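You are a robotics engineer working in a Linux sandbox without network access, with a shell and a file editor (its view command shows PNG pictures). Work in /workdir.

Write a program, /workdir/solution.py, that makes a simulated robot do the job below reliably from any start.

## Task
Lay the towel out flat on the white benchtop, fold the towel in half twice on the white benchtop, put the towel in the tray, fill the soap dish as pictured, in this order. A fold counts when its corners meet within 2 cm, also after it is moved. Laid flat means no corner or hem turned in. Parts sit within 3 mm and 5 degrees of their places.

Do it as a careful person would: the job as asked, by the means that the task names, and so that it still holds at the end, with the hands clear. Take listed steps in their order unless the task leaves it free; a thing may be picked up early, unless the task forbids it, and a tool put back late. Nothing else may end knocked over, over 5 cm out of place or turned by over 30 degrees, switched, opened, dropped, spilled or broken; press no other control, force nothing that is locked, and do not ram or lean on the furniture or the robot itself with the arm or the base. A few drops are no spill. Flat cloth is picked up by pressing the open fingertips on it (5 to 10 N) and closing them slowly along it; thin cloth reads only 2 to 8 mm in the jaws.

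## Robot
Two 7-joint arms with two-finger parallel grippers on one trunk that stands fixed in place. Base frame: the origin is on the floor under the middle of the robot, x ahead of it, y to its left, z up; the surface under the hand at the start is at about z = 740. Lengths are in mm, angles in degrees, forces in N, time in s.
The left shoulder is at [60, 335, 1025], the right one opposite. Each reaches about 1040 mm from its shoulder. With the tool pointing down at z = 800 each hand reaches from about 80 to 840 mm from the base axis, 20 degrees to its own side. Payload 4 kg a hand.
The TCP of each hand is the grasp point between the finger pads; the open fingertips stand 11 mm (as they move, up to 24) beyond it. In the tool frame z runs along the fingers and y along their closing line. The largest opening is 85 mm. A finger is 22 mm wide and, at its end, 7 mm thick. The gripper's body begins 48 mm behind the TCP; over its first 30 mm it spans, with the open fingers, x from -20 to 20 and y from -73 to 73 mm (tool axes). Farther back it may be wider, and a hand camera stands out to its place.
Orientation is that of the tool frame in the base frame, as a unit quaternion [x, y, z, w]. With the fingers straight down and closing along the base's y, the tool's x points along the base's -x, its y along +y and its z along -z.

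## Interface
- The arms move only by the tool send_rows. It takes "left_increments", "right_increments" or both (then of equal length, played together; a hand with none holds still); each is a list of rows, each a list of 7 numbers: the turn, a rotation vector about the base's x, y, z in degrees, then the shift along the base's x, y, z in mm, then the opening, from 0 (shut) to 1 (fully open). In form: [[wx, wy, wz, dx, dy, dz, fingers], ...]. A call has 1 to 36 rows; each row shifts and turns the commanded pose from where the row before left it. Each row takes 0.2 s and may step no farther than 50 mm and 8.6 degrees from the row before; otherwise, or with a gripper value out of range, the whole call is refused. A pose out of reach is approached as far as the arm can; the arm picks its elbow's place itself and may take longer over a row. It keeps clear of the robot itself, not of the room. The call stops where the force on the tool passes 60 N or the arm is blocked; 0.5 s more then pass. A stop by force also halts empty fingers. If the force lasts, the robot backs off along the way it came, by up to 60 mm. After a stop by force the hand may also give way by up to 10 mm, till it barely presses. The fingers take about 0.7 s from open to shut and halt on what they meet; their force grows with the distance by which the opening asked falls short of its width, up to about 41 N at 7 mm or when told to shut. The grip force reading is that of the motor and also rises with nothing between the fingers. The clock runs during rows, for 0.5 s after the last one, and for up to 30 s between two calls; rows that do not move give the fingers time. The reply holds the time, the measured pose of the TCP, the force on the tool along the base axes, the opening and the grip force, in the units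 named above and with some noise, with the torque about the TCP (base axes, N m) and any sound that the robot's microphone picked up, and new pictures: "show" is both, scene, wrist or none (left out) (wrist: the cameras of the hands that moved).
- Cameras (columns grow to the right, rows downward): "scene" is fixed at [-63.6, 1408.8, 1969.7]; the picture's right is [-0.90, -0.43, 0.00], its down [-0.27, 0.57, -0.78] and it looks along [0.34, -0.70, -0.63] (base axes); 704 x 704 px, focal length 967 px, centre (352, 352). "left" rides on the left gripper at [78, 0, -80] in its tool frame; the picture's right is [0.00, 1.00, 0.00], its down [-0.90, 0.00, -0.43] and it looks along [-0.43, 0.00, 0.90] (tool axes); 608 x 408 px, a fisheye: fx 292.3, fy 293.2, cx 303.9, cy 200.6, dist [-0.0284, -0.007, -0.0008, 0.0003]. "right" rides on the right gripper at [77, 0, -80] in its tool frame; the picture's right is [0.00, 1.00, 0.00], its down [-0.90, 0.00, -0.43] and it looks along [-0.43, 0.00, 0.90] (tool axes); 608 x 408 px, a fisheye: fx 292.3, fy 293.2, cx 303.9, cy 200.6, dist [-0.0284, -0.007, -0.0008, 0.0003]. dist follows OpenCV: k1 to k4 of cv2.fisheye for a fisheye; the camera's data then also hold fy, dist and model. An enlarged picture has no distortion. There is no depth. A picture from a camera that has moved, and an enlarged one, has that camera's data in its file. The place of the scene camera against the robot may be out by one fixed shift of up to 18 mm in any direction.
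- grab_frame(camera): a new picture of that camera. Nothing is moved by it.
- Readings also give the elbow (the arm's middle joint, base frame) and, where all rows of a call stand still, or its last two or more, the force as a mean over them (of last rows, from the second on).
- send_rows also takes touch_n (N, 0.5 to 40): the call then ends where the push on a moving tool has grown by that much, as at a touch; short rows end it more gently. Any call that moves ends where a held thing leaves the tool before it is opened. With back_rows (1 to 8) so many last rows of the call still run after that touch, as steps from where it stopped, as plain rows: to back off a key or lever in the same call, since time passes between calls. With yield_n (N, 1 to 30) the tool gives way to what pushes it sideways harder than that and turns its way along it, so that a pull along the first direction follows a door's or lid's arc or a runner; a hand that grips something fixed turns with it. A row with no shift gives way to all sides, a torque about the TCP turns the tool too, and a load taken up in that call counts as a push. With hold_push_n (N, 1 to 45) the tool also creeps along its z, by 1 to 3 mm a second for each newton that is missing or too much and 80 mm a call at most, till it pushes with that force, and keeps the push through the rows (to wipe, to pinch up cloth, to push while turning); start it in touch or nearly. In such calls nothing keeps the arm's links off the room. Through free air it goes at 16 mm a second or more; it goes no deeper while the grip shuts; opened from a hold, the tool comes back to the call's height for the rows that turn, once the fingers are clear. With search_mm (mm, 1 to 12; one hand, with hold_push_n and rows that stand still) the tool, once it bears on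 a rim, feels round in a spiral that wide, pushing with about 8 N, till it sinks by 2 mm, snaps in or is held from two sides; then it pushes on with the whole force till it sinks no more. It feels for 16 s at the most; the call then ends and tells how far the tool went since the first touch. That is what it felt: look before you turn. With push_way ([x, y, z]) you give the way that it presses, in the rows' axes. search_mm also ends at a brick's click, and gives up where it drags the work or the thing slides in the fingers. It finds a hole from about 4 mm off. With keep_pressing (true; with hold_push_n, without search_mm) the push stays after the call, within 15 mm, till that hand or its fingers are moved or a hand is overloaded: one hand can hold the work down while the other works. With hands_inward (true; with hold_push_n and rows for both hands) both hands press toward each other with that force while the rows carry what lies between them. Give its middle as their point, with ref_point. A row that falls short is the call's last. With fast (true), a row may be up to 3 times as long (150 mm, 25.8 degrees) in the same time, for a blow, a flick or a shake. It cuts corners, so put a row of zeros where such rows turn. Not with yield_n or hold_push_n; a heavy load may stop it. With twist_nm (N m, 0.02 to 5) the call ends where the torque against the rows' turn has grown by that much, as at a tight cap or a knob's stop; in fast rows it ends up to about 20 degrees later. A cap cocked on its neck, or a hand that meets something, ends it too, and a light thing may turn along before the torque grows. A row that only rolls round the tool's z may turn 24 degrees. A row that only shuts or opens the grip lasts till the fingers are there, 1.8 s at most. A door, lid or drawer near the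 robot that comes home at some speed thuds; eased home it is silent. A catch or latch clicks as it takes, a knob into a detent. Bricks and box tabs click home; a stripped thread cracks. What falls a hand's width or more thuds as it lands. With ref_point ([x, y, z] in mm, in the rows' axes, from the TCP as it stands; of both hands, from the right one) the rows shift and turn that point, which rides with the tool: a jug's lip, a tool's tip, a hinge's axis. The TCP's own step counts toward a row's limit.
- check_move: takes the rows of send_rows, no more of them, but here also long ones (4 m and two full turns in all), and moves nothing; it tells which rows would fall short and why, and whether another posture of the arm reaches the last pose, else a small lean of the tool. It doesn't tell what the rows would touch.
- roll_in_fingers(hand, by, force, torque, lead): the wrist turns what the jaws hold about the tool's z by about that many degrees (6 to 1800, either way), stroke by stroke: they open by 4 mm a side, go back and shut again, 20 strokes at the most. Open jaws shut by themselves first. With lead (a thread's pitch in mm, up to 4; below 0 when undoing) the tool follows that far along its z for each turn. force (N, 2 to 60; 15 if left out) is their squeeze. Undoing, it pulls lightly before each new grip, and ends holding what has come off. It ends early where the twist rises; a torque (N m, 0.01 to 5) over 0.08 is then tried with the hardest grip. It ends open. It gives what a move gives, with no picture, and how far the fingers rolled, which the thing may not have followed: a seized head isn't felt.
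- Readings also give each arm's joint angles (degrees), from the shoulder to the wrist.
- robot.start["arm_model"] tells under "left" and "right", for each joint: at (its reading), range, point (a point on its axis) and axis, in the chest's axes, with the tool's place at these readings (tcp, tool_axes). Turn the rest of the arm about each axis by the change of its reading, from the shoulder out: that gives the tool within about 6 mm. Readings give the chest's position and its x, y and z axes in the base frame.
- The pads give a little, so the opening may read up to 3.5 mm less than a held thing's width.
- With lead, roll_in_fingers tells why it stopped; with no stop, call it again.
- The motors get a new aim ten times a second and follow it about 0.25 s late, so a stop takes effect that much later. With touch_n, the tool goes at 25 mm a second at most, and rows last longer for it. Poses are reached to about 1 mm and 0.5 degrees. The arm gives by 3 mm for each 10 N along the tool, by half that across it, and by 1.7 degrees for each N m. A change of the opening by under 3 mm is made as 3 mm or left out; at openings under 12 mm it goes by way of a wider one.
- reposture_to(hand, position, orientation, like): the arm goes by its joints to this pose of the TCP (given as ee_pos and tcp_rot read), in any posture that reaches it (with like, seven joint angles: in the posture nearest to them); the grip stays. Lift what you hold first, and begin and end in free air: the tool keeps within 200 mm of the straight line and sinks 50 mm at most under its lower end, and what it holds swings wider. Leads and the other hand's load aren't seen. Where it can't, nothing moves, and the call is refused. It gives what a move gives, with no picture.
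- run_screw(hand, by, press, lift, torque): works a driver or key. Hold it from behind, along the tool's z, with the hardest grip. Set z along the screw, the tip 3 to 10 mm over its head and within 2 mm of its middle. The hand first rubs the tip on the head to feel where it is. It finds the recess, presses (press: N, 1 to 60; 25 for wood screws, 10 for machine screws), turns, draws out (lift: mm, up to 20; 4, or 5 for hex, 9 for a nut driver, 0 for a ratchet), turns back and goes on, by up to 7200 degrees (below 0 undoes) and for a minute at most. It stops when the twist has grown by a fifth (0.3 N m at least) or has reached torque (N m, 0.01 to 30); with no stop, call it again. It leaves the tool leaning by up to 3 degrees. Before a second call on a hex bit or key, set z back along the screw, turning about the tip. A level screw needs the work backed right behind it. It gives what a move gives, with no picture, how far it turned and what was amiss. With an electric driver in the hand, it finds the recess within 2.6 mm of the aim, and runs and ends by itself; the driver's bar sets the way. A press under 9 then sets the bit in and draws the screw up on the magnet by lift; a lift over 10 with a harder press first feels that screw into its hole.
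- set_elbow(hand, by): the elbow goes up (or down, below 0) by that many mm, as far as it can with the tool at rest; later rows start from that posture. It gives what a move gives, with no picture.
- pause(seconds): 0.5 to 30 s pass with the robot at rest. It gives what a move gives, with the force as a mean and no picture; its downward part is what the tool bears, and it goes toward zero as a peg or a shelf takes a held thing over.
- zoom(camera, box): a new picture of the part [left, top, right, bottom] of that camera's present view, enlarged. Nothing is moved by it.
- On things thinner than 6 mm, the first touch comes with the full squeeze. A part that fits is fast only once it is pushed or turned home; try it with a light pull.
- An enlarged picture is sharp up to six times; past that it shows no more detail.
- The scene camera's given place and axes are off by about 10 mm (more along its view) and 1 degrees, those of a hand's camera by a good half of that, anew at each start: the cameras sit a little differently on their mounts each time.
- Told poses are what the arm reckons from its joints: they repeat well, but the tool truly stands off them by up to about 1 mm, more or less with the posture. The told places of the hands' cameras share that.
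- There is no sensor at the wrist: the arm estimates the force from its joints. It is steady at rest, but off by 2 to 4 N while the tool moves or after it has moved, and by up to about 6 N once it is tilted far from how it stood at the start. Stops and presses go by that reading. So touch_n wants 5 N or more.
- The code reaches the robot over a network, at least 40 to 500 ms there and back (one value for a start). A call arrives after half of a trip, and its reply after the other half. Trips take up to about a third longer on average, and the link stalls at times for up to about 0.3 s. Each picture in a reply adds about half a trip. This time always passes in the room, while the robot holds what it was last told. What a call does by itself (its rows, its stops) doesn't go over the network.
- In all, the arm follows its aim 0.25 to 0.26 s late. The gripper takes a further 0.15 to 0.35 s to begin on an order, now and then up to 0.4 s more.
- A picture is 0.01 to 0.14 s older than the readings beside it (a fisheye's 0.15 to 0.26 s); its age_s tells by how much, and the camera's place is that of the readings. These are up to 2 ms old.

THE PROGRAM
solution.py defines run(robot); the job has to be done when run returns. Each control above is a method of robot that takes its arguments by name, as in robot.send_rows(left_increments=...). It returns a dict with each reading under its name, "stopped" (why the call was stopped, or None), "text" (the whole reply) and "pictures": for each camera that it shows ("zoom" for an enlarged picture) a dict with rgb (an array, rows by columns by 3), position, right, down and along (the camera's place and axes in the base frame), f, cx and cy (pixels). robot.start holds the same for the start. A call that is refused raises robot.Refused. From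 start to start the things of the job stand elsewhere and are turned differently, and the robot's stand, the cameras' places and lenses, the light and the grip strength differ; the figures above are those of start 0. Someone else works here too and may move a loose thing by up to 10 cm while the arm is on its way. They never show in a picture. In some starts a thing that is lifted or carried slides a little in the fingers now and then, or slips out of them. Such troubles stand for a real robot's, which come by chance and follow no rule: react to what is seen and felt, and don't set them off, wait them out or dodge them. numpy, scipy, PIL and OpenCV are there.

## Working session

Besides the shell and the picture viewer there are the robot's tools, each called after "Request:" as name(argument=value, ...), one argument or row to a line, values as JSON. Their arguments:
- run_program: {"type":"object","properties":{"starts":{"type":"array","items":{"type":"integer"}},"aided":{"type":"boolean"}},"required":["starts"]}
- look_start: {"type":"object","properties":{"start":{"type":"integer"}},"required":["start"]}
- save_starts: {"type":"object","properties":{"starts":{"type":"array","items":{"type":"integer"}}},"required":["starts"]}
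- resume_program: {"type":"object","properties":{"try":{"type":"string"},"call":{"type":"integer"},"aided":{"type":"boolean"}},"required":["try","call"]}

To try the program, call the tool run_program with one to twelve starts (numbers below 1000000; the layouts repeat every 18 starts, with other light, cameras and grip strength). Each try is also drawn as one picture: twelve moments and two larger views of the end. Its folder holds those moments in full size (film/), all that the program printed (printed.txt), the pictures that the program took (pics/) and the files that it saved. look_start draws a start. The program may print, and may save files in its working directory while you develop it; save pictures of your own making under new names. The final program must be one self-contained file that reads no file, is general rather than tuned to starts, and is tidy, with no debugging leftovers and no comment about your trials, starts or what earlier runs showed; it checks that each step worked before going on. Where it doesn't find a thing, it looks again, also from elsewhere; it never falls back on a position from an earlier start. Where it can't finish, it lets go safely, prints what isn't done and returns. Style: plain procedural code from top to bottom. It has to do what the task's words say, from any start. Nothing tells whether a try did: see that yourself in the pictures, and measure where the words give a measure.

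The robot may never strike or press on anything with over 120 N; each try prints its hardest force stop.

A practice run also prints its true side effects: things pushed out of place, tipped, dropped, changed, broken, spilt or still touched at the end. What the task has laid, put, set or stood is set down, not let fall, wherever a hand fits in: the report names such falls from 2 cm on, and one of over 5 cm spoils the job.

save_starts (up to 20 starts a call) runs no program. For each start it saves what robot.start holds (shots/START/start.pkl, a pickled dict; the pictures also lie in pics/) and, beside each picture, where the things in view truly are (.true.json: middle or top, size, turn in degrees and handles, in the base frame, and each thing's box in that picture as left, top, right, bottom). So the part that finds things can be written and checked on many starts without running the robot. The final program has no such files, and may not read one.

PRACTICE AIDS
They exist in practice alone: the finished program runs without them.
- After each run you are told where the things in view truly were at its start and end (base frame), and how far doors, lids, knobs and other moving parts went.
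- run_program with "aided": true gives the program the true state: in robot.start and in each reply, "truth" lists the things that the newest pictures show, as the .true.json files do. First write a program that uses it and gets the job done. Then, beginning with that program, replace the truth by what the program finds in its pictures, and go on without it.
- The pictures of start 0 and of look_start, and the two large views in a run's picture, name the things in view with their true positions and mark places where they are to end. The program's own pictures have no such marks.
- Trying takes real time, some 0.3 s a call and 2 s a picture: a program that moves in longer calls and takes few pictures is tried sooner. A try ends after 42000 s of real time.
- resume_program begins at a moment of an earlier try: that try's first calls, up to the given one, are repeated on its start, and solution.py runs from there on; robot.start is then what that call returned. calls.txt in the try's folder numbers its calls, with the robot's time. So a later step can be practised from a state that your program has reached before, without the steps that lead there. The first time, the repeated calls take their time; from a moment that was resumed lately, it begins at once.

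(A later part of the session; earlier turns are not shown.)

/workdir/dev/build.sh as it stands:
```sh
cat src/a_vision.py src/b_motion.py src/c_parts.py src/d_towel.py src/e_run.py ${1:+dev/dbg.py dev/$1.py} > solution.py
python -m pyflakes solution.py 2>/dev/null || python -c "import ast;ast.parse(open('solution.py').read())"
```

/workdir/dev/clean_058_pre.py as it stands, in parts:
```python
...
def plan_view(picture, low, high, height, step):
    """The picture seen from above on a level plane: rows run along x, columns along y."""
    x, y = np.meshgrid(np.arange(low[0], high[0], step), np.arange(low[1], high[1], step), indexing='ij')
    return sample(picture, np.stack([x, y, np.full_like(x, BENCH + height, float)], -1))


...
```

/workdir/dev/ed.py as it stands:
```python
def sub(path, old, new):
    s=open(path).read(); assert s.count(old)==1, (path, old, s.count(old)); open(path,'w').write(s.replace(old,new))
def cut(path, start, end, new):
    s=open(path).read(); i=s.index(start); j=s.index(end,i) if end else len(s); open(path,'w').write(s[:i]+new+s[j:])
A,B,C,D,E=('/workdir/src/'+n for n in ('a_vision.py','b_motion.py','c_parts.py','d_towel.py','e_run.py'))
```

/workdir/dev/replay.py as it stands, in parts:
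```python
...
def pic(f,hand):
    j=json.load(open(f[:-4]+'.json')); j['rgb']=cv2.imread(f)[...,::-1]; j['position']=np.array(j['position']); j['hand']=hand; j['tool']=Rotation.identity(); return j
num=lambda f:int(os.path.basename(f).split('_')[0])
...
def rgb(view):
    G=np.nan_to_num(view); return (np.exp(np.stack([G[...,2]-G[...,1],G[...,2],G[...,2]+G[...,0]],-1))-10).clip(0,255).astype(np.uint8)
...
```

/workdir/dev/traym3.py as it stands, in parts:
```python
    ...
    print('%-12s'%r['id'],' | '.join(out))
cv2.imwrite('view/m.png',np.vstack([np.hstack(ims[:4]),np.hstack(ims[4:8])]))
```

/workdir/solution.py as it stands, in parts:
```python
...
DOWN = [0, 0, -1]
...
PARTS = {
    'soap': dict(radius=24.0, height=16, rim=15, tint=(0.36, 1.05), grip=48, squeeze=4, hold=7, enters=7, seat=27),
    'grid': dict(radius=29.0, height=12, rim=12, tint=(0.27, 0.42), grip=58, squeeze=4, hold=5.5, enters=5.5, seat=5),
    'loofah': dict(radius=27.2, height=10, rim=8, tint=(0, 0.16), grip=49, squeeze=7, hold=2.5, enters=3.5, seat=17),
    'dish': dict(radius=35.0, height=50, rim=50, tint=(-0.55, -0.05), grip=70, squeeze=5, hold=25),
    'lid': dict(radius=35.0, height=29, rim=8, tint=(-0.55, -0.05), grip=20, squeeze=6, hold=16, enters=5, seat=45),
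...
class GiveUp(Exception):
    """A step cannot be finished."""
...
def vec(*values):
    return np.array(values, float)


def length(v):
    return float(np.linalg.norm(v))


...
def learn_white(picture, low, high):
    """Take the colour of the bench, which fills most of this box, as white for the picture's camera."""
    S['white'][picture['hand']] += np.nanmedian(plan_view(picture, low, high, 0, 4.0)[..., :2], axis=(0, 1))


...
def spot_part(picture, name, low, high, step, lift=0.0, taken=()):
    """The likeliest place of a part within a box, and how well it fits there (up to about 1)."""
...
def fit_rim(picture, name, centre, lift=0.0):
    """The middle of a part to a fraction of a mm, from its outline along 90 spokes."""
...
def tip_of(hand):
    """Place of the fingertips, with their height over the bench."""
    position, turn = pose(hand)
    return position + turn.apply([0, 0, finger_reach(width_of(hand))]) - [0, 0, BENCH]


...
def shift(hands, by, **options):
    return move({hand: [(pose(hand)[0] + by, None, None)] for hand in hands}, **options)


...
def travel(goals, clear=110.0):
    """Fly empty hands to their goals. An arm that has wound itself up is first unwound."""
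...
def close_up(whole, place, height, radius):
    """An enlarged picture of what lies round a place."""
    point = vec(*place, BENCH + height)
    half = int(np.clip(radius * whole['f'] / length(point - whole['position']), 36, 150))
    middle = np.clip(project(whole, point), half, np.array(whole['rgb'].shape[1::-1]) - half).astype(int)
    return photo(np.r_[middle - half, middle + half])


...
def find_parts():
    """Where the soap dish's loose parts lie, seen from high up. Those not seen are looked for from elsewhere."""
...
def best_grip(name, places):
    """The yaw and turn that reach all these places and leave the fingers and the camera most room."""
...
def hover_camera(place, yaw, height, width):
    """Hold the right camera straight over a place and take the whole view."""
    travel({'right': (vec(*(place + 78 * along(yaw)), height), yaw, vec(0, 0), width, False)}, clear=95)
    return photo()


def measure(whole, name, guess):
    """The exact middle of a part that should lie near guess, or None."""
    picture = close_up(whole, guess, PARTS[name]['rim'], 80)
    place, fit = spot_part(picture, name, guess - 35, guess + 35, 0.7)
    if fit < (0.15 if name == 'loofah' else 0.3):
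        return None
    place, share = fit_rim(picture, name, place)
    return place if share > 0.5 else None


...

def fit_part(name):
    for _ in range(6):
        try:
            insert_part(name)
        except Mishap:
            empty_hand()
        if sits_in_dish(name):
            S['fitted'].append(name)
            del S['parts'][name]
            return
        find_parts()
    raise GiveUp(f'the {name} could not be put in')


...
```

```bash
cd /workdir; sh dev/build.sh; grep -h "RES" runs/058_start*/log.txt | sed 's/^.*RES //' | sort -s -k1,2 | awk '{print}' | cut -c1-110; grep -h "NUDGE\|OFF" runs/058_start{48,54}/log.txt | cut -c1-190
```

```text
loofah 0 asked (-0.99,2.80) got (-1.47,1.16) share 0.53 miss 1.7
loofah 0 asked (0.49,-1.36) got (0.14,0.06) share -0.00 miss 1.5
loofah 0 asked (-1.88,-2.80) got (-0.05,0.38) share -0.09 miss 3.7
loofah 0 asked (-0.95,-0.31) got (0.07,-0.02) share -0.06 miss 1.1
loofah 0 asked (-1.65,-2.88) got (-0.08,0.04) share 0.00 miss 3.3
loofah 0 asked (-0.52,-0.11) got (0.02,0.01) share -0.05 miss 0.6
loofah 0 asked (-3.5,-1.33) got (-0.43,-0.13) share 0.12 miss 3.3
loofah 0 asked (-0.26,-0.14) got (-0.20,0.13) share 0.39 miss 0.3
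loofah 0 asked (-2.46,-3.4) got (-0.82,-1.17) share 0.34 miss 2.8
loofah 0 asked (0.31,0.06) got (0.06,-0.08) share 0.16 miss 0.3
loofah 0 asked (1.57,-2.74) got (-0.06,0.01) share -0.01 miss 3.2
loofah 0 asked (0.46,0.01) got (0.24,0.10) share 0.54 miss 0.2
loofah 0 asked (3.0,1.94) got (0.73,1.25) share 0.36 miss 2.4
loofah 0 asked (-0.28,-0.85) got (-0.76,-1.26) share 1.60 miss 0.6
loofah 0 asked (-3.0,0.50) got (0.03,0.13) share -0.00 miss 3.1
loofah 0 asked (-0.07,0.66) got (-0.09,0.08) share 0.14 miss 0.6
loofah 1 asked (1.47,1.37) got (0.01,0.00) share 0.00 miss 2.0
loofah 1 asked (0.34,-1.42) got (-1.51,0.52) share -0.59 miss 2.7
loofah 1 asked (2.13,-2.74) got (0.20,-0.41) share 0.13 miss 3.0
loofah 1 asked (-0.04,-0.07) got (-0.26,0.52) share -2.52 miss 0.6
loofah 1 asked (-2.22,2.37) got (-0.20,0.19) share 0.09 miss 3.0
loofah 1 asked (-0.34,-0.31) got (-0.04,-0.03) share 0.11 miss 0.4
loofah 1 asked (-4.7,-0.28) got (-1.45,-0.09) share 0.31 miss 3.3
loofah 1 asked (-0.53,1.03) got (0.10,0.10) share 0.04 miss 1.1
loofah 1 asked (3.1,0.90) got (0.00,0.01) share 0.00 miss 3.3
loofah 1 asked (0.24,0.12) got (0.08,-0.18) share -0.02 miss 0.3
loofah 1 asked (-3.8,-0.25) got (-0.23,-0.12) share 0.06 miss 3.5
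loofah 1 asked (-0.54,0.09) got (0.15,0.01) share -0.26 miss 0.7
loofah 1 asked (1.44,-2.44) got (-1.17,0.05) share -0.23 miss 3.6
loofah 1 asked (1.66,0.35) got (0.88,0.00) share 0.51 miss 0.9
loofah 1 asked (3.2,-1.04) got (0.19,0.00) share 0.05 miss 3.1
loofah 1 asked (0.16,0.01) got (-0.10,-0.06) share -0.62 miss 0.3
loofah 2 asked (1.34,-3.4) got (0.75,-1.31) share 0.41 miss 2.1
loofah 2 asked (-0.54,0.72) got (0.04,0.05) share 0.02 miss 0.9
loofah 2 asked (1.66,-2.94) got (1.79,-0.47) share 0.38 miss 2.5
loofah 2 asked (-1.59,0.16) got (-0.59,0.09) share 0.37 miss 1.0
loofah 2 asked (1.86,2.61) got (0.35,-0.01) share 0.06 miss 3.0
loofah 2 asked (-0.98,0.94) got (-0.14,0.08) share 0.12 miss 1.2
loofah 2 asked (1.71,-2.50) got (0.87,0.28) share 0.09 miss 2.9
loofah 2 asked (-0.85,-0.30) got (-0.17,-0.03) share 0.18 miss 0.7
loofah 2 asked (1.17,2.44) got (0.41,0.18) share 0.13 miss 2.4
loofah 2 asked (-1.10,-0.10) got (-0.01,-0.03) share 0.02 miss 1.1
loofah 2 asked (0.09,3.6) got (0.10,0.91) share 0.25 miss 2.7
loofah 2 asked (0.21,-0.29) got (-0.19,-0.31) share 0.39 miss 0.4
loofah 2 asked (3.2,-0.38) got (0.54,-0.02) share 0.17 miss 2.7
loofah 2 asked (-0.29,0.09) got (-0.04,-0.06) share 0.05 miss 0.3
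loofah 2 asked (1.14,-2.33) got (0.14,-0.18) share 0.09 miss 2.4
loofah 2 asked (-0.01,0.68) got (0.03,-0.11) share -0.17 miss 0.8
soap 0 asked (1.44,4.6) got (0.82,3.4) share 0.71 miss 1.4
soap 0 asked (0.64,-3.2) got (0.72,-2.46) share 0.77 miss 0.8
soap 0 asked (-1.25,-5.0) got (-1.68,-2.95) share 0.64 miss 2.1
soap 0 asked (2.59,1.94) got (0.90,1.02) share 0.41 miss 1.9
soap 0 asked (2.36,4.1) got (1.88,3.5) share 0.84 miss 0.8
soap 0 asked (-3.5,-1.48) got (-2.59,-1.12) share 0.74 miss 1.0
soap 0 asked (-1.05,-3.7) got (-1.17,-3.2) share 0.88 miss 0.5
soap 0 asked (1.44,3.8) got (0.04,0.21) share 0.05 miss 3.8
soap 0 asked (-2.71,-4.6) got (-2.93,-4.4) share 0.98 miss 0.3
soap 0 asked (1.80,4.0) got (0.73,2.12) share 0.51 miss 2.1
soap 0 asked (0.15,-3.8) got (-0.86,-4.0) share 1.04 miss 1.0
soap 0 asked (1.89,4.6) got (1.16,2.86) share 0.62 miss 1.9
soap 0 asked (-3.5,-3.6) got (-3.5,-3.5) share 0.99 miss 0.1
soap 0 asked (3.2,3.1) got (1.57,2.00) share 0.57 miss 2.0
soap 0 asked (-5.0,-1.13) got (-1.84,0.09) share 0.35 miss 3.4
soap 0 asked (1.05,0.38) got (0.08,-0.08) share 0.04 miss 1.1
soap 0 asked (-2.89,-4.1) got (-3.4,-3.4) share 0.95 miss 0.9
soap 0 asked (3.5,2.70) got (2.83,1.43) share 0.71 miss 1.4
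soap 0 asked (-2.85,-2.10) got (-3.4,-2.12) share 1.12 miss 0.5
soap 0 asked (4.1,2.81) got (3.2,2.30) share 0.80 miss 1.0
soap 0 asked (-2.43,3.2) got (-2.23,3.2) share 0.97 miss 0.2
soap 0 asked (1.50,-4.2) got (0.91,-3.0) share 0.71 miss 1.3
soap 0 asked (1.70,-5.3) got (0.89,-4.4) share 0.80 miss 1.2
soap 0 asked (-0.96,3.2) got (-1.56,3.4) share 1.11 miss 0.6
soap 0 asked (3.9,1.26) got (3.7,1.70) share 0.99 miss 0.5
soap 0 asked (-3.7,-2.75) got (-3.6,-2.68) share 0.98 miss 0.1
soap 0 asked (-5.3,0.16) got (-6.8,-0.28) share 1.28 miss 1.6
soap 0 asked (6.0,-0.15) got (5.2,-0.05) share 0.87 miss 0.8
soap 0 asked (-4.9,-2.57) got (-0.44,-0.14) share 0.08 miss 5.1
soap 0 asked (-0.94,0.38) got (-2.47,0.79) share 2.54 miss 1.6
soap 0 asked (-4.4,-0.07) got (-3.3,-0.25) share 0.75 miss 1.1
soap 0 asked (3.4,0.61) got (1.88,0.47) share 0.56 miss 1.5
soap 1 asked (1.60,3.4) got (1.59,2.58) share 0.80 miss 0.8
soap 1 asked (-1.67,-3.4) got (-1.53,-2.47) share 0.77 miss 0.9
soap 1 asked (4.4,-8.8) got (4.1,-8.8) share 0.98 miss 0.3
soap 1 asked (-2.68,3.3) got (-1.28,2.45) share 0.64 miss 1.6
soap 1 asked (-4.3,-3.3) got (-3.6,-3.5) share 0.92 miss 0.7
soap 1 asked (2.70,3.2) got (1.30,1.41) share 0.46 miss 2.2
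soap 1 asked (-1.44,0.09) got (-0.88,0.10) share 0.62 miss 0.6
soap 1 asked (2.28,3.5) got (2.13,2.30) share 0.74 miss 1.2
soap 1 asked (-1.45,5.6) got (-1.23,4.2) share 0.76 miss 1.4
soap 1 asked (2.30,-2.39) got (2.43,-2.27) share 1.00 miss 0.2
soap 1 asked (-3.7,-2.42) got (-3.9,-2.45) share 1.05 miss 0.3
soap 1 asked (4.4,1.87) got (4.0,2.09) share 0.94 miss 0.5
soap 1 asked (4.8,-2.12) got (4.0,-1.49) share 0.81 miss 1.0
soap 1 asked (-2.35,2.56) got (-2.17,2.25) share 0.90 miss 0.4
soap 1 asked (1.96,4.8) got (1.54,5.3) share 1.04 miss 0.6
soap 1 asked (-0.57,-4.8) got (-0.40,-2.80) share 0.58 miss 2.0
soap 1 asked (5.0,2.41) got (4.8,2.07) share 0.94 miss 0.4
soap 1 asked (-4.2,-0.81) got (-4.1,-1.37) share 1.02 miss 0.6
soap 1 asked (-4.5,-0.35) got (-3.7,-0.25) share 0.84 miss 0.7
soap 1 asked (3.8,0.23) got (3.1,0.10) share 0.82 miss 0.7
soap 1 asked (2.71,-5.1) got (1.01,-0.76) share 0.20 miss 4.7
soap 1 asked (-0.41,-0.37) got (-0.87,-1.02) share 2.41 miss 0.8
soap 1 asked (-3.0,-2.85) got (-3.5,-2.50) share 1.03 miss 0.6
soap 1 asked (4.1,2.30) got (3.2,2.76) share 0.88 miss 1.0
soap 1 asked (1.38,-4.3) got (1.34,-4.2) share 0.96 miss 0.2
soap 1 asked (-1.39,4.1) got (-0.71,2.62) share 0.63 miss 1.6
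soap 1 asked (4.0,-0.56) got (2.45,-0.30) share 0.60 miss 1.6
soap 1 asked (-2.61,1.32) got (-2.56,1.28) share 0.98 miss 0.1
soap 1 asked (2.96,-4.7) got (3.0,-4.0) share 0.90 miss 0.7
soap 1 asked (-1.51,3.6) got (-1.83,3.6) share 1.04 miss 0.3
soap 1 asked (5.8,1.64) got (5.3,1.24) share 0.91 miss 0.6
soap 1 asked (-3.8,-1.09) got (-3.9,-0.72) share 1.00 miss 0.4
soap 2 asked (-2.79,2.75) got (-3.0,1.75) share 0.86 miss 1.0
soap 2 asked (2.86,-2.64) got (1.96,-1.63) share 0.65 miss 1.4
soap 2 asked (0.28,-3.3) got (0.62,-1.85) share 0.57 miss 1.5
soap 2 asked (-2.02,2.69) got (-0.41,0.64) share 0.22 miss 2.6
soap 2 asked (2.72,-5.2) got (2.11,-2.51) share 0.55 miss 2.7
soap 2 asked (-1.58,1.26) got (-1.85,0.63) share 0.91 miss 0.7
soap 2 asked (0.50,-3.3) got (-0.07,-1.82) share 0.54 miss 1.6
soap 2 asked (0.22,3.0) got (-0.48,2.17) share 0.71 miss 1.1
soap 2 asked (-4.2,-2.08) got (-4.5,-1.86) share 1.04 miss 0.4
soap 2 asked (4.3,1.74) got (3.3,1.16) share 0.75 miss 1.2
soap 2 asked (4.1,2.29) got (2.74,1.73) share 0.68 miss 1.5
soap 2 asked (-2.33,-1.95) got (-2.04,-1.50) share 0.83 miss 0.5
soap 2 asked (1.57,-3.9) got (0.87,-2.06) share 0.53 miss 1.9
soap 2 asked (-1.84,1.90) got (-1.05,1.43) share 0.67 miss 0.9
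soap 2 asked (-4.2,-0.04) got (-4.3,0.24) share 1.03 miss 0.3
soap 2 asked (4.2,-2.24) got (3.00,-1.01) share 0.66 miss 1.7
soap 2 asked (1.70,-3.6) got (0.02,-2.02) share 0.46 miss 2.3
soap 2 asked (-0.07,2.58) got (-0.74,1.89) share 0.74 miss 1.0
soap 2 asked (3.5,3.7) got (2.96,2.95) share 0.83 miss 0.9
soap 2 asked (-2.27,-2.83) got (-1.55,-1.86) share 0.67 miss 1.2
soap 2 asked (-0.15,4.8) got (-0.20,3.8) share 0.80 miss 1.0
soap 2 asked (0.37,-3.5) got (0.45,-2.37) share 0.68 miss 1.2
soap 2 asked (2.61,3.7) got (1.68,2.63) share 0.69 miss 1.4
soap 2 asked (-0.78,-3.1) got (-1.78,-2.50) share 0.90 miss 1.2
soap 2 asked (3.0,4.0) got (2.11,2.77) share 0.70 miss 1.5
soap 2 asked (-2.79,-1.30) got (-1.98,-0.87) share 0.70 miss 0.9
soap 2 asked (4.4,-0.63) got (3.7,-0.24) share 0.82 miss 0.8
soap 2 asked (-3.7,0.27) got (-2.33,0.03) share 0.62 miss 1.4
soap 2 asked (1.51,-4.5) got (0.48,-3.3) share 0.68 miss 1.6
soap 2 asked (-0.49,2.96) got (-0.58,2.60) share 0.89 miss 0.4
soap 2 asked (-3.7,2.08) got (-1.45,0.88) share 0.40 miss 2.5
soap 2 asked (1.55,-1.25) got (0.52,-0.66) share 0.41 miss 1.2
 100.4 #54 OFF loofah (0.97,0.20) true (0.00,0.00,-3.0) tilt 0 dish moved (-0.63,-0.40) fits 1.00 0.66 0.81 grid (-1.00,0.00,-14.0)
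 107.9 #58 NUDGE loofah v 0 by (-0.99,2.80) hit True 25.7 (-0.50,3.4,2.20) went (-1.35,2.85,-0.40) (1.80,-0.20,2.50) lean 0.16
 112.1 #62 OFF loofah (-0.49,1.36) true (-2.00,2.00,-3.0) tilt 0 dish moved (-0.26,0.19) fits 1.00 0.57 0.83 grid (-1.00,1.00,-14.0)
 119.3 #66 NUDGE loofah v 0 by (0.49,-1.36) hit True 26.0 (0.40,1.10,0.30) went (0.30,-1.55,0.40) (-1.10,-0.40,-0.50) lean 0.16
 123.7 #70 OFF loofah (-0.35,1.42) true (-2.00,2.00,-3.0) tilt 0 dish moved (0.03,-0.27) fits 1.00 0.56 0.86 grid (-1.00,0.00,-14.0)
 131.1 #74 NUDGE loofah v 1 by (1.47,1.37) hit True 25.9 (0.20,0.70,2.00) went (1.20,1.20,-0.50) (-1.30,-1.10,4.4) lean 0.51
 135.4 #78 OFF loofah (-0.34,1.42) true (-1.00,3.0,-3.0) tilt 0 dish moved (0.17,0.29) fits 1.00 0.57 0.79 grid (0.00,1.00,-14.0)
 142.7 #82 NUDGE loofah v 1 by (0.34,-1.42) hit True 25.9 (1.10,0.60,2.20) went (0.20,-1.05,-0.60) (0.50,0.90,3.5) lean 0.26
 146.9 #86 OFF loofah (-1.85,1.94) true (-1.00,2.00,-3.0) tilt 0 dish moved (0.07,-0.20) fits 1.00 0.65 0.66 grid (0.00,0.00,-14.0)
 172.1 #104 OFF soap (-1.46,-0.14) true (-2.00,0.00,10.0) tilt 0 dish moved (0.02,-0.06) fits 1.00 0.64 0.94 grid (0.00,0.00,-14.0)
 179.8 #108 NUDGE soap v 0 by (1.44,4.6) hit True 41.6 (2.60,2.70,2.10) went (1.10,4.0,0.20) (1.60,1.10,3.0) lean 0.41
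 184.0 #112 OFF soap (-0.64,3.2) true (-1.00,3.0,10.0) tilt 0 dish moved (-0.00,0.57) fits 1.00 0.64 0.99 grid (0.00,0.00,-14.0)
 190.9 #116 NUDGE soap v 0 by (0.64,-3.2) hit False 41.1 (-0.30,1.30,3.5) went (0.80,-1.65,0.20) (-0.10,3.8,2.50) lean 0.34
 195.2 #120 OFF soap (0.08,0.78) true (0.00,1.00,10.0) tilt 0 dish moved (0.20,-0.35) fits 1.00 0.65 1.00 grid (0.00,0.00,-14.0)
 202.3 #124 NUDGE soap v 1 by (1.60,3.4) hit True 41.8 (1.90,0.80,1.70) went (1.80,3.3,-0.70) (0.60,-0.80,3.0) lean 0.16
 206.6 #128 OFF soap (1.67,3.4) true (2.00,3.0,10.0) tilt 0 dish moved (-0.14,0.06) fits 1.00 0.65 0.99 grid (0.00,0.00,-14.0)
 213.6 #132 NUDGE soap v 1 by (-1.67,-3.4) hit True 41.7 (-0.60,0.30,1.30) went (-1.30,-2.65,-0.40) (1.70,3.6,1.10) lean 0.23
 217.8 #136 OFF soap (0.14,0.89) true (0.00,1.00,10.0) tilt 0 dish moved (0.02,-0.22) fits 1.00 0.63 1.00 grid (0.00,0.00,-14.0)
 225.5 #140 NUDGE soap v 2 by (-2.79,2.75) hit True 41.9 (-0.40,0.30,0.10) went (-0.20,0.60,-1.30) (2.60,-2.50,7.2) lean 0.49
 229.9 #144 OFF soap (-2.86,2.64) true (-3.0,3.0,10.0) tilt 0 dish moved (-0.12,0.31) fits 1.00 0.66 1.00 grid (0.00,1.00,-14.0)
 237.0 #148 NUDGE soap v 2 by (2.86,-2.64) hit True 41.8 (0.00,-0.10,2.70) went (1.85,-1.10,-1.30) (-2.40,2.60,7.0) lean 0.26
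 241.2 #152 OFF soap (-0.91,1.01) true (-1.00,1.00,10.0) tilt 0 dish moved (0.15,-0.25) fits 1.00 0.64 0.99 grid (0.00,1.00,-14.0)
 248.7 #156 NUDGE soap v 0 by (-1.25,-5.0) hit True 41.8 (0.10,-1.80,1.70) went (-1.50,-5.2,0.20) (0.90,0.60,-0.20) lean 0.23
 253.1 #160 OFF soap (-2.59,-1.94) true (-3.0,-2.00,10.0) tilt 0 dish moved (-0.23,0.09) fits 1.00 0.58 1.00 grid (0.00,0.00,-14.0)
 260.5 #164 NUDGE soap v 0 by (2.59,1.94) hit True 42.0 (-0.90,0.90,2.80) went (1.60,1.80,0.10) (0.60,-1.00,1.60) lean 0.36
 264.8 #168 OFF soap (-1.69,-0.92) true (-2.00,-1.00,10.0) tilt 0 dish moved (0.20,-0.00) fits 1.00 0.60 0.98 grid (0.00,1.00,-14.0)
 102.1 #54 OFF loofah (0.51,1.12) true (1.00,1.00,-3.0) tilt 0 dish moved (0.36,-0.62) fits 1.00 0.66 0.89 grid (1.00,0.00,-14.0)
 111.1 #58 NUDGE loofah v 0 by (-2.46,-3.4) hit False 25.8 (-0.70,0.20,4.1) went (-2.16,-2.08,-0.10) (0.40,1.80,2.40) lean 0.26
 116.4 #62 OFF loofah (-0.31,-0.06) true (0.00,0.00,-3.0) tilt 0 dish moved (0.42,0.72) fits 1.00 0.69 0.84 grid (0.00,-1.00,-14.0)
 125.5 #66 NUDGE loofah v 0 by (0.31,0.06) hit True 26.1 (-0.20,1.20,1.80) went (0.02,-0.04,0.10) (-0.20,1.00,1.50) lean nan
 130.8 #70 OFF loofah (-0.24,-0.13) true (0.00,1.00,-3.0) tilt 0 dish moved (-0.64,-0.31) fits 1.00 0.69 0.88 grid (0.00,-1.00,-14.0)
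 139.7 #74 NUDGE loofah v 1 by (3.1,0.90) hit True 26.1 (0.20,1.00,3.3) went (2.80,1.20,0.20) (-0.20,0.70,3.8) lean 0.26
 145.1 #78 OFF loofah (-0.24,-0.12) true (0.00,1.00,-3.0) tilt 0 dish moved (0.37,-0.37) fits 1.00 0.69 0.87 grid (0.00,-1.00,-14.0)
 154.3 #82 NUDGE loofah v 1 by (0.24,0.12) hit True 26.0 (1.00,1.30,3.4) went (0.00,0.10,-0.29) (1.20,1.30,2.30) lean 0.11
 159.6 #86 OFF loofah (-0.16,-0.30) true (0.00,1.00,-3.0) tilt 0 dish moved (0.06,0.38) fits 1.00 0.69 0.91 grid (0.00,-1.00,-14.0)
 186.9 #104 OFF soap (-0.05,0.70) true (0.00,1.00,10.0) tilt 0 dish moved (0.29,-0.06) fits 1.00 0.73 1.00 grid (0.00,-1.00,-14.0)
 195.7 #108 NUDGE soap v 0 by (-2.89,-4.1) hit False 41.4 (1.00,1.00,4.6) went (-1.49,-2.29,0.10) (2.30,2.10,4.5) lean 0.11
 201.0 #112 OFF soap (-3.5,-2.70) true (-3.0,-3.0,10.0) tilt 0 dish moved (0.01,-0.18) fits 1.00 0.61 1.00 grid (0.00,-1.00,-14.0)
 209.5 #116 NUDGE soap v 0 by (3.5,2.70) hit False 41.5 (-1.00,0.20,5.1) went (2.68,1.33,0.00) (-2.20,-0.50,5.1) lean 0.26
 214.8 #120 OFF soap (-0.67,-1.26) true (-1.00,-1.00,10.0) tilt 0 dish moved (0.16,-0.01) fits 1.00 0.72 1.00 grid (0.00,-1.00,-14.0)
 223.4 #124 NUDGE soap v 1 by (5.0,2.41) hit False 41.7 (-1.20,-0.50,4.7) went (5.1,1.98,0.10) (-1.30,-0.60,3.0) lean 0.11
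 228.8 #128 OFF soap (4.2,0.81) true (4.0,1.00,10.0) tilt 0 dish moved (-0.01,0.26) fits 1.00 0.66 1.00 grid (1.00,-1.00,-14.0)
 237.4 #132 NUDGE soap v 1 by (-4.2,-0.81) hit False 41.7 (-0.90,0.10,5.0) went (-3.9,-1.20,0.20) (1.20,0.20,3.5) lean 0.26
 242.8 #136 OFF soap (0.04,-0.56) true (0.00,0.00,10.0) tilt 0 dish moved (-0.08,-0.35) fits 1.00 0.71 1.00 grid (0.00,-1.00,-14.0)
 251.7 #140 NUDGE soap v 2 by (1.70,-3.6) hit True 42.1 (-0.20,-0.10,1.40) went (0.62,-0.33,-1.10) (-2.60,2.30,7.9) lean 0.26
 257.0 #144 OFF soap (0.07,-2.58) true (0.00,-3.0,10.0) tilt 0 dish moved (0.12,-0.09) fits 1.00 0.66 1.00 grid (1.00,-1.00,-14.0)
 265.8 #148 NUDGE soap v 2 by (-0.07,2.58) hit True 42.0 (0.30,0.20,2.90) went (0.39,0.54,-0.70) (-0.50,-2.70,8.3) lean 0.16
 271.1 #152 OFF soap (-0.68,-0.69) true (0.00,0.00,10.0) tilt 0 dish moved (0.19,0.10) fits 1.00 0.74 1.00 grid (1.00,-1.00,-14.0)
 279.9 #156 NUDGE soap v 0 by (-2.85,-2.10) hit True 42.2 (0.00,0.30,2.70) went (-2.90,-2.10,-0.30) (0.70,1.50,2.40) lean 0.51
 285.2 #160 OFF soap (-4.1,-2.81) true (-4.0,-3.0,10.0) tilt 0 dish moved (0.06,0.13) fits 1.00 0.58 1.00 grid (1.00,-1.00,-14.0)
 294.0 #164 NUDGE soap v 0 by (4.1,2.81) hit True 41.8 (0.00,-0.10,2.30) went (3.4,2.38,0.10) (0.00,-0.80,2.80) lean 0.11
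 299.3 #168 OFF soap (-0.85,-0.51) true (0.00,0.00,10.0) tilt 0 dish moved (-0.10,0.07) fits 1.00 0.75 1.00 grid (1.00,-1.00,-14.0)
```

```bash
cd /workdir; python3 - <<'EOF'
exec(open('dev/ed.py').read())
sub(C,'''def measure(whole, name, guess):
    """The exact middle of a part that should lie near guess, or None."""
    picture = close_up(whole, guess, PARTS[name]['rim'], 80)
    place, fit = spot_part(picture, name, guess - 35, guess + 35, 0.7)
    if fit < (0.15 if name == 'loofah' else 0.3):
        return None
    place, share = fit_rim(picture, name, place)
''','''def measure(whole, name, guess, lift=0.0):
    """The exact middle of a part that should lie near guess, or None."""
    picture = close_up(whole, guess, PARTS[name]['rim'] + lift, 80)
    place, fit = spot_part(picture, name, guess - 35, guess + 35, 0.7, lift)
    if fit < (0.15 if name == 'loofah' else 0.3):
        return None
    place, share = fit_rim(picture, name, place, lift)
''')
sub(C,'''def fit_part(name):
''','''def slide_soap(place, goal, push):
    """Press lightly on the soap in the dish and draw it over the loofah."""
    top = PARTS['soap']['seat'] + PARTS['soap']['height']
    travel({'right': (vec(*place, top + 22), best_grip('soap', [goal])[0], vec(0, 0), 12, True)}, clear=95)
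    shift(['right'], vec(0, 0, top + 5 - tip_of('right')[2]), step=10, touch_n=10)
    shift(['right'], vec(0, 0, top - 5 - tip_of('right')[2]), step=1.5, touch_n=5)
    if abs(tip_of('right')[2] - top) < 5:
        shift(['right'], vec(*(goal - place), 0), rows=5, rest=1, hold_push_n=push, push_way=DOWN)
    shift(['right'], vec(0, 0, 12), step=4)


def centre_soap():
    """The fingers do not fit into the dish, so the soap falls the last bit and may bounce off the middle."""
    for tries in range(8):
        with suppress(Mishap):
            whole = hover_camera(S['parts']['dish'], 180, 130, 85)
            dish = measure(whole, 'dish', S['parts']['dish'])
            soap = None if dish is None else measure(whole, 'soap', dish, PARTS['soap']['seat'])
            if soap is None:
                find_parts()
            elif length(soap - dish) < min(1.8 + 0.2 * tries, 2.6):
                return
            else:
                slide_soap(soap, dish, 3 + tries / 2)
    raise GiveUp("the soap could not be brought to the dish's middle")


def fit_part(name):
''')
sub(E,'''            fit_part(name)
''','''            fit_part(name)
            if name == 'soap':
                centre_soap()
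''')
EOF
sh dev/build.sh; awk 'length>120' solution.py
cat > /tmp/chk.py <<'EOF'
import sys; sys.path.insert(0,'dev')
from replay import *
np.set_printoptions(precision=1)
for d in sorted(glob.glob('runs/05[26]_start*')):
    if open(d+'/printed.txt').read().strip(): continue
    fs=sorted(glob.glob(d+'/pics/*_right.png'),key=num); fs=[f for f in fs if num(f)>0]
    S=m.S; S.clear(); S.update(mount={h:np.zeros(6) for h in m.HANDS},white={h:np.zeros(2) for h in m.HANDS})
    m.learn_white(pic(fs[0],'right'),(450,-400),(750,400))
    zs=[pic(z,'right') for z in sorted(glob.glob(d+'/pics/*_zoom.png'),key=num)[-22:]]
    seats=[z for z in zs if abs(z['position'][2]-740-130-80-24.4+13)<14 and abs(z['right'][1]+1)<.01]
    for z in seats[-2:-1]:
        c=z['position'][:2]; dish,fit=m.spot_part(z,'dish',c-35,c+35,.7); dish,sh=m.fit_rim(z,'dish',dish)
        p,f=m.spot_part(z,'soap',dish-35,dish+35,.7,27); p,s2=m.fit_rim(z,'soap',p,27)
        print(d[5:],'dish fit %.2f share %.2f soap fit %.2f share %.2f'%(fit,sh,f,s2),p-dish)
EOF
python3 /tmp/chk.py
```

```text
052_start36 dish fit 0.54 share 1.00 soap fit 0.53 share 1.00 [-0.2  0.8]
052_start37 dish fit 0.18 share 0.54 soap fit 0.00 share 0.58 [-34.9  35. ]
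052_start38 dish fit 0.65 share 0.72 soap fit 0.77 share 1.00 [ 1.3 -1.2]
052_start39 dish fit 0.42 share 0.64 soap fit -0.00 share 0.49 [-34.5 -35.2]
052_start40 dish fit 0.28 share 0.59 soap fit -0.00 share 0.52 [-35.4 -33.9]
052_start41 dish fit 0.57 share 0.58 soap fit 0.57 share 1.00 [-1.6 -0.1]
052_start42 dish fit 0.65 share 0.60 soap fit 0.73 share 0.99 [-0.2 -1.1]
052_start43 dish fit 0.24 share 0.64 soap fit -0.00 share 0.52 [-35.1 -35.2]
052_start44 dish fit 0.67 share 1.00 soap fit 0.76 share 1.00 [ 1.  -0.1]
052_start45 dish fit 0.32 share 0.77 soap fit -0.00 share 0.40 [-36.8 -34.7]
052_start47 dish fit 0.66 share 0.71 soap fit 0.75 share 1.00 [0.  0.1]
056_start48 dish fit 0.60 share 1.00 soap fit 0.71 share 1.00 [-0.  -0.1]
056_start49 dish fit 0.23 share 0.73 soap fit -0.00 share 0.59 [-34.3 -35.7]
056_start50 dish fit 0.23 share 0.62 soap fit -0.00 share 0.53 [-36.4 -35.6]
056_start51 dish fit 0.25 share 0.68 soap fit -0.00 share 0.56 [-36.9 -35.4]
056_start52 dish fit 0.23 share 0.60 soap fit -0.00 share 0.54 [-35.4 -34.5]
056_start53 dish fit 0.62 share 0.58 soap fit 0.55 share 1.00 [-2.4 -0.2]
056_start54 dish fit 0.65 share 0.63 soap fit 0.59 share 1.00 [-3.3  0.2]
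056_start55 dish fit 0.27 share 0.66 soap fit -0.00 share 0.48 [-34.9 -36.6]
056_start56 dish fit 0.54 share 1.00 soap fit 0.50 share 1.00 [0.2 0.1]
056_start57 dish fit 0.25 share 0.53 soap fit 0.00 share 0.46 [-32.2  35.8]
056_start58 dish fit 0.28 share 0.53 soap fit -0.00 share 0.52 [-37.3 -34.9]
```

```bash
cd /workdir; cat > /tmp/chk.py <<'EOF'
import sys; sys.path.insert(0,'dev')
from replay import *
np.set_printoptions(precision=1); ims=[]
for d in sorted(glob.glob('runs/05[26]_start*')):
    if open(d+'/printed.txt').read().strip(): continue
    fs=sorted(glob.glob(d+'/pics/*_right.png'),key=num); fs=[f for f in fs if num(f)>0]
    S=m.S; S.clear(); S.update(mount={h:np.zeros(6) for h in m.HANDS},white={h:np.zeros(2) for h in m.HANDS})
    m.learn_white(pic(fs[0],'right'),(450,-400),(750,400))
    z=[pic(z,'right') for z in sorted(glob.glob(d+'/pics/*_zoom.png'),key=num)[-5:-4]][0]
    c=z['position'][:2]; dish,fit=m.spot_part(z,'dish',c-35,c+35,.7); dish,sh=m.fit_rim(z,'dish',dish)
    p,f=m.spot_part(z,'soap',dish-35,dish+35,.7,27); p,s2=m.fit_rim(z,'soap',p,27)
    print(d[5:],'dish fit %.2f share %.2f soap fit %.2f share %.2f'%(fit,sh,f,s2),p-dish)
    im=cv2.resize(rgb(m.plan_view(z,dish-45,dish+45,46,.3)),(250,250)); cv2.putText(im,d[5:]+' %.1f'%m.length(p-dish),(4,16),0,.5,(255,0,0),2); ims.append(im)
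while len(ims)%6: ims.append(np.zeros_like(ims[0]))
cv2.imwrite('view/m.png',np.vstack([np.hstack(ims[i:i+6]) for i in range(0,len(ims),6)]))
EOF
python3 /tmp/chk.py; grep -h "OFF soap" runs/058*/log.txt | sed 's/.*fits//' | awk '{print $1,$2,$3}' | sort -n | sed -n '1,4p'; grep -h "OFF soap" runs/058*/log.txt | sed 's/.*fits//' | awk '{print $2,$3}' | sort -n | head -4;  grep -h "OFF soap" runs/058*/log.txt | sed 's/.*fits//' | awk '{print $3}' | sort -n | head -4
```

```text
052_start36 dish fit 0.54 share 1.00 soap fit 0.53 share 1.00 [-0.2  0.8]
052_start37 dish fit 0.46 share 0.52 soap fit 0.56 share 0.82 [-1.5 -2.6]
052_start38 dish fit 0.65 share 0.72 soap fit 0.77 share 1.00 [ 1.3 -1.2]
052_start39 dish fit 0.62 share 0.61 soap fit 0.51 share 1.00 [-3.7  1.3]
052_start40 dish fit 0.63 share 0.59 soap fit 0.61 share 1.00 [-2.   0.7]
052_start41 dish fit 0.57 share 0.58 soap fit 0.57 share 1.00 [-1.6 -0.1]
052_start42 dish fit 0.65 share 0.60 soap fit 0.73 share 0.99 [-0.2 -1.1]
052_start43 dish fit 0.01 share 0.62 soap fit -0.00 share 0.63 [-36.5 -34.4]
052_start44 dish fit 0.67 share 1.00 soap fit 0.76 share 1.00 [ 1.  -0.1]
052_start45 dish fit 0.56 share 0.56 soap fit 0.39 share 0.72 [-5.4 -1.2]
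052_start47 dish fit 0.66 share 0.71 soap fit 0.75 share 1.00 [0.  0.1]
056_start48 dish fit 0.60 share 1.00 soap fit 0.71 share 1.00 [-0.  -0.1]
056_start49 dish fit 0.00 share 0.67 soap fit -0.00 share 0.71 [-34.7 -34.4]
056_start50 dish fit 0.49 share 0.57 soap fit 0.48 share 1.00 [-2.1  3.7]
056_start51 dish fit 0.63 share 1.00 soap fit 0.73 share 1.00 [1.  0.5]
056_start52 dish fit 0.58 share 1.00 soap fit 0.53 share 1.00 [-2.   0.1]
056_start53 dish fit 0.62 share 0.58 soap fit 0.55 share 1.00 [-2.4 -0.2]
056_start54 dish fit 0.65 share 0.63 soap fit 0.59 share 1.00 [-3.3  0.2]
056_start55 dish fit 0.52 share 1.00 soap fit 0.61 share 1.00 [-0.4  2.4]
056_start56 dish fit 0.54 share 1.00 soap fit 0.50 share 1.00 [0.2 0.1]
056_start57 dish fit 0.61 share 1.00 soap fit 0.78 share 0.90 [-0.5 -2.8]
056_start58 dish fit 0.00 share 0.64 soap fit 0.00 share 0.61 [-35.  -35.4]
1.00 0.55 1.00
1.00 0.56 1.00
1.00 0.57 1.00
1.00 0.58 0.83
0.55 1.00
0.56 1.00
0.57 1.00
0.58 0.83
0.83
0.84
0.94
0.96
```

View /workdir/view/m.png

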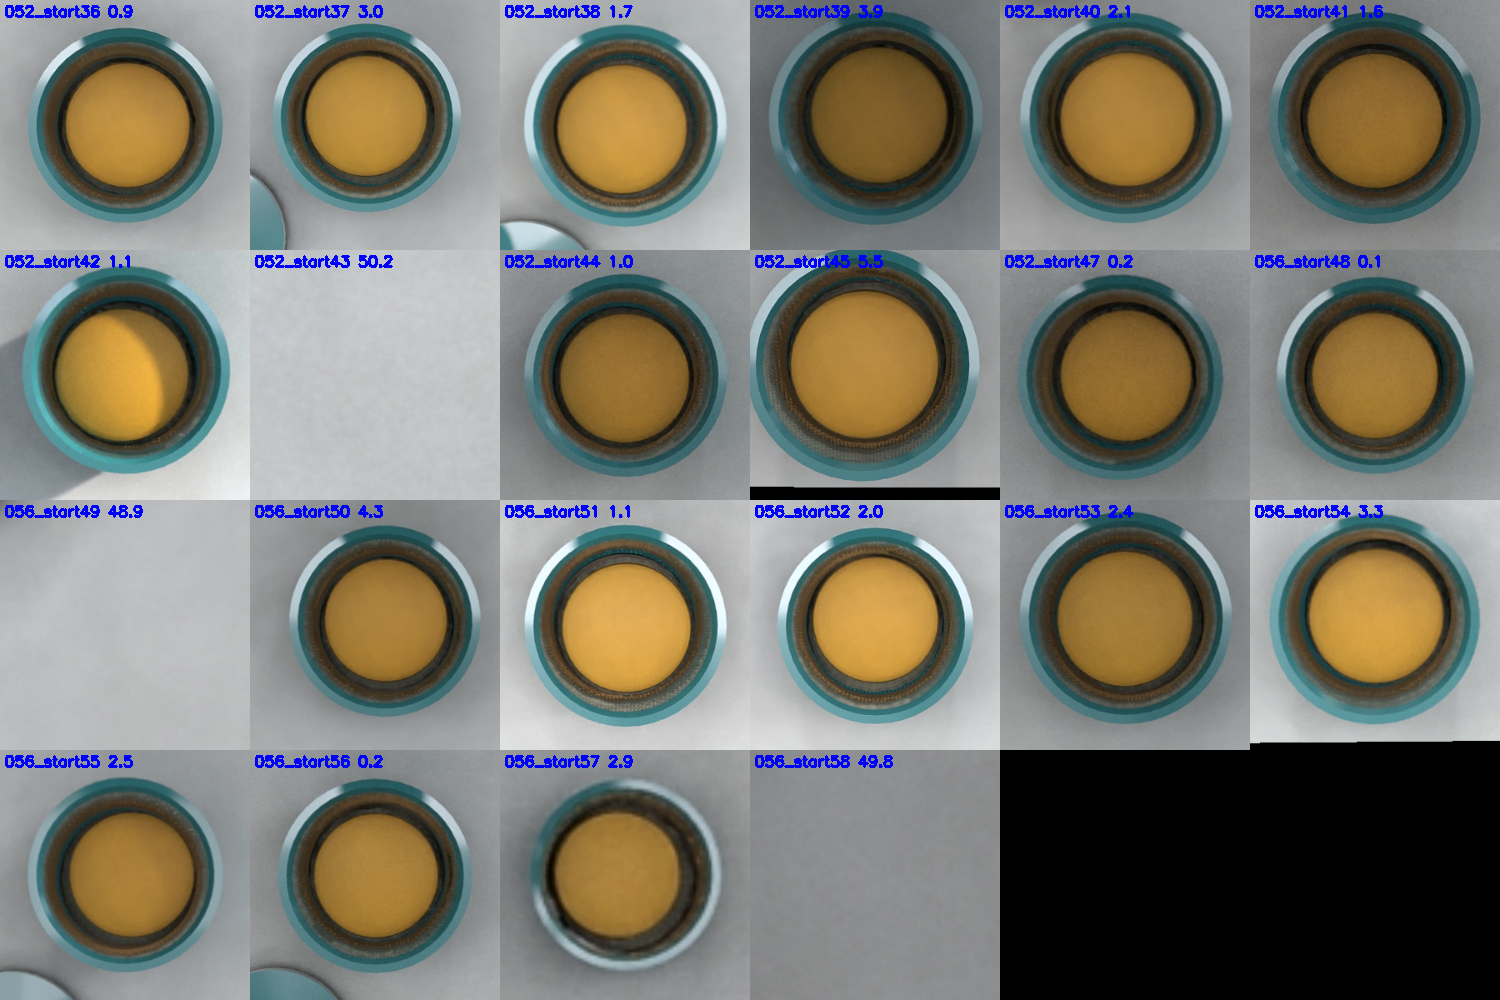

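```bash
cd /workdir; sh dev/build.sh; cp solution.py dev/clean_059.py; rm -rf dev/src_059; cp -r src dev/src_059; grep -n "TRUTH\|log(\|open(" solution.py; python3 -c "import pyflakes" 2>&1; python3 - <<'EOF'
import ast,re
src=open('/workdir/solution.py').read(); t=ast.parse(src)
names=[n.name for n in t.body if isinstance(n,ast.FunctionDef)]
print([n for n in names if len(re.findall(r'\b'+n+r'\b',src))<2], len(src.split('\n')))
EOF
```

```text
114:    red, green, blue = np.moveaxis(np.log(rgb + 10), -1, 0)
Traceback (most recent call last):
  File "<string>", line 1, in <module>
    import pyflakes
ModuleNotFoundError: No module named 'pyflakes'
[] 1576
```

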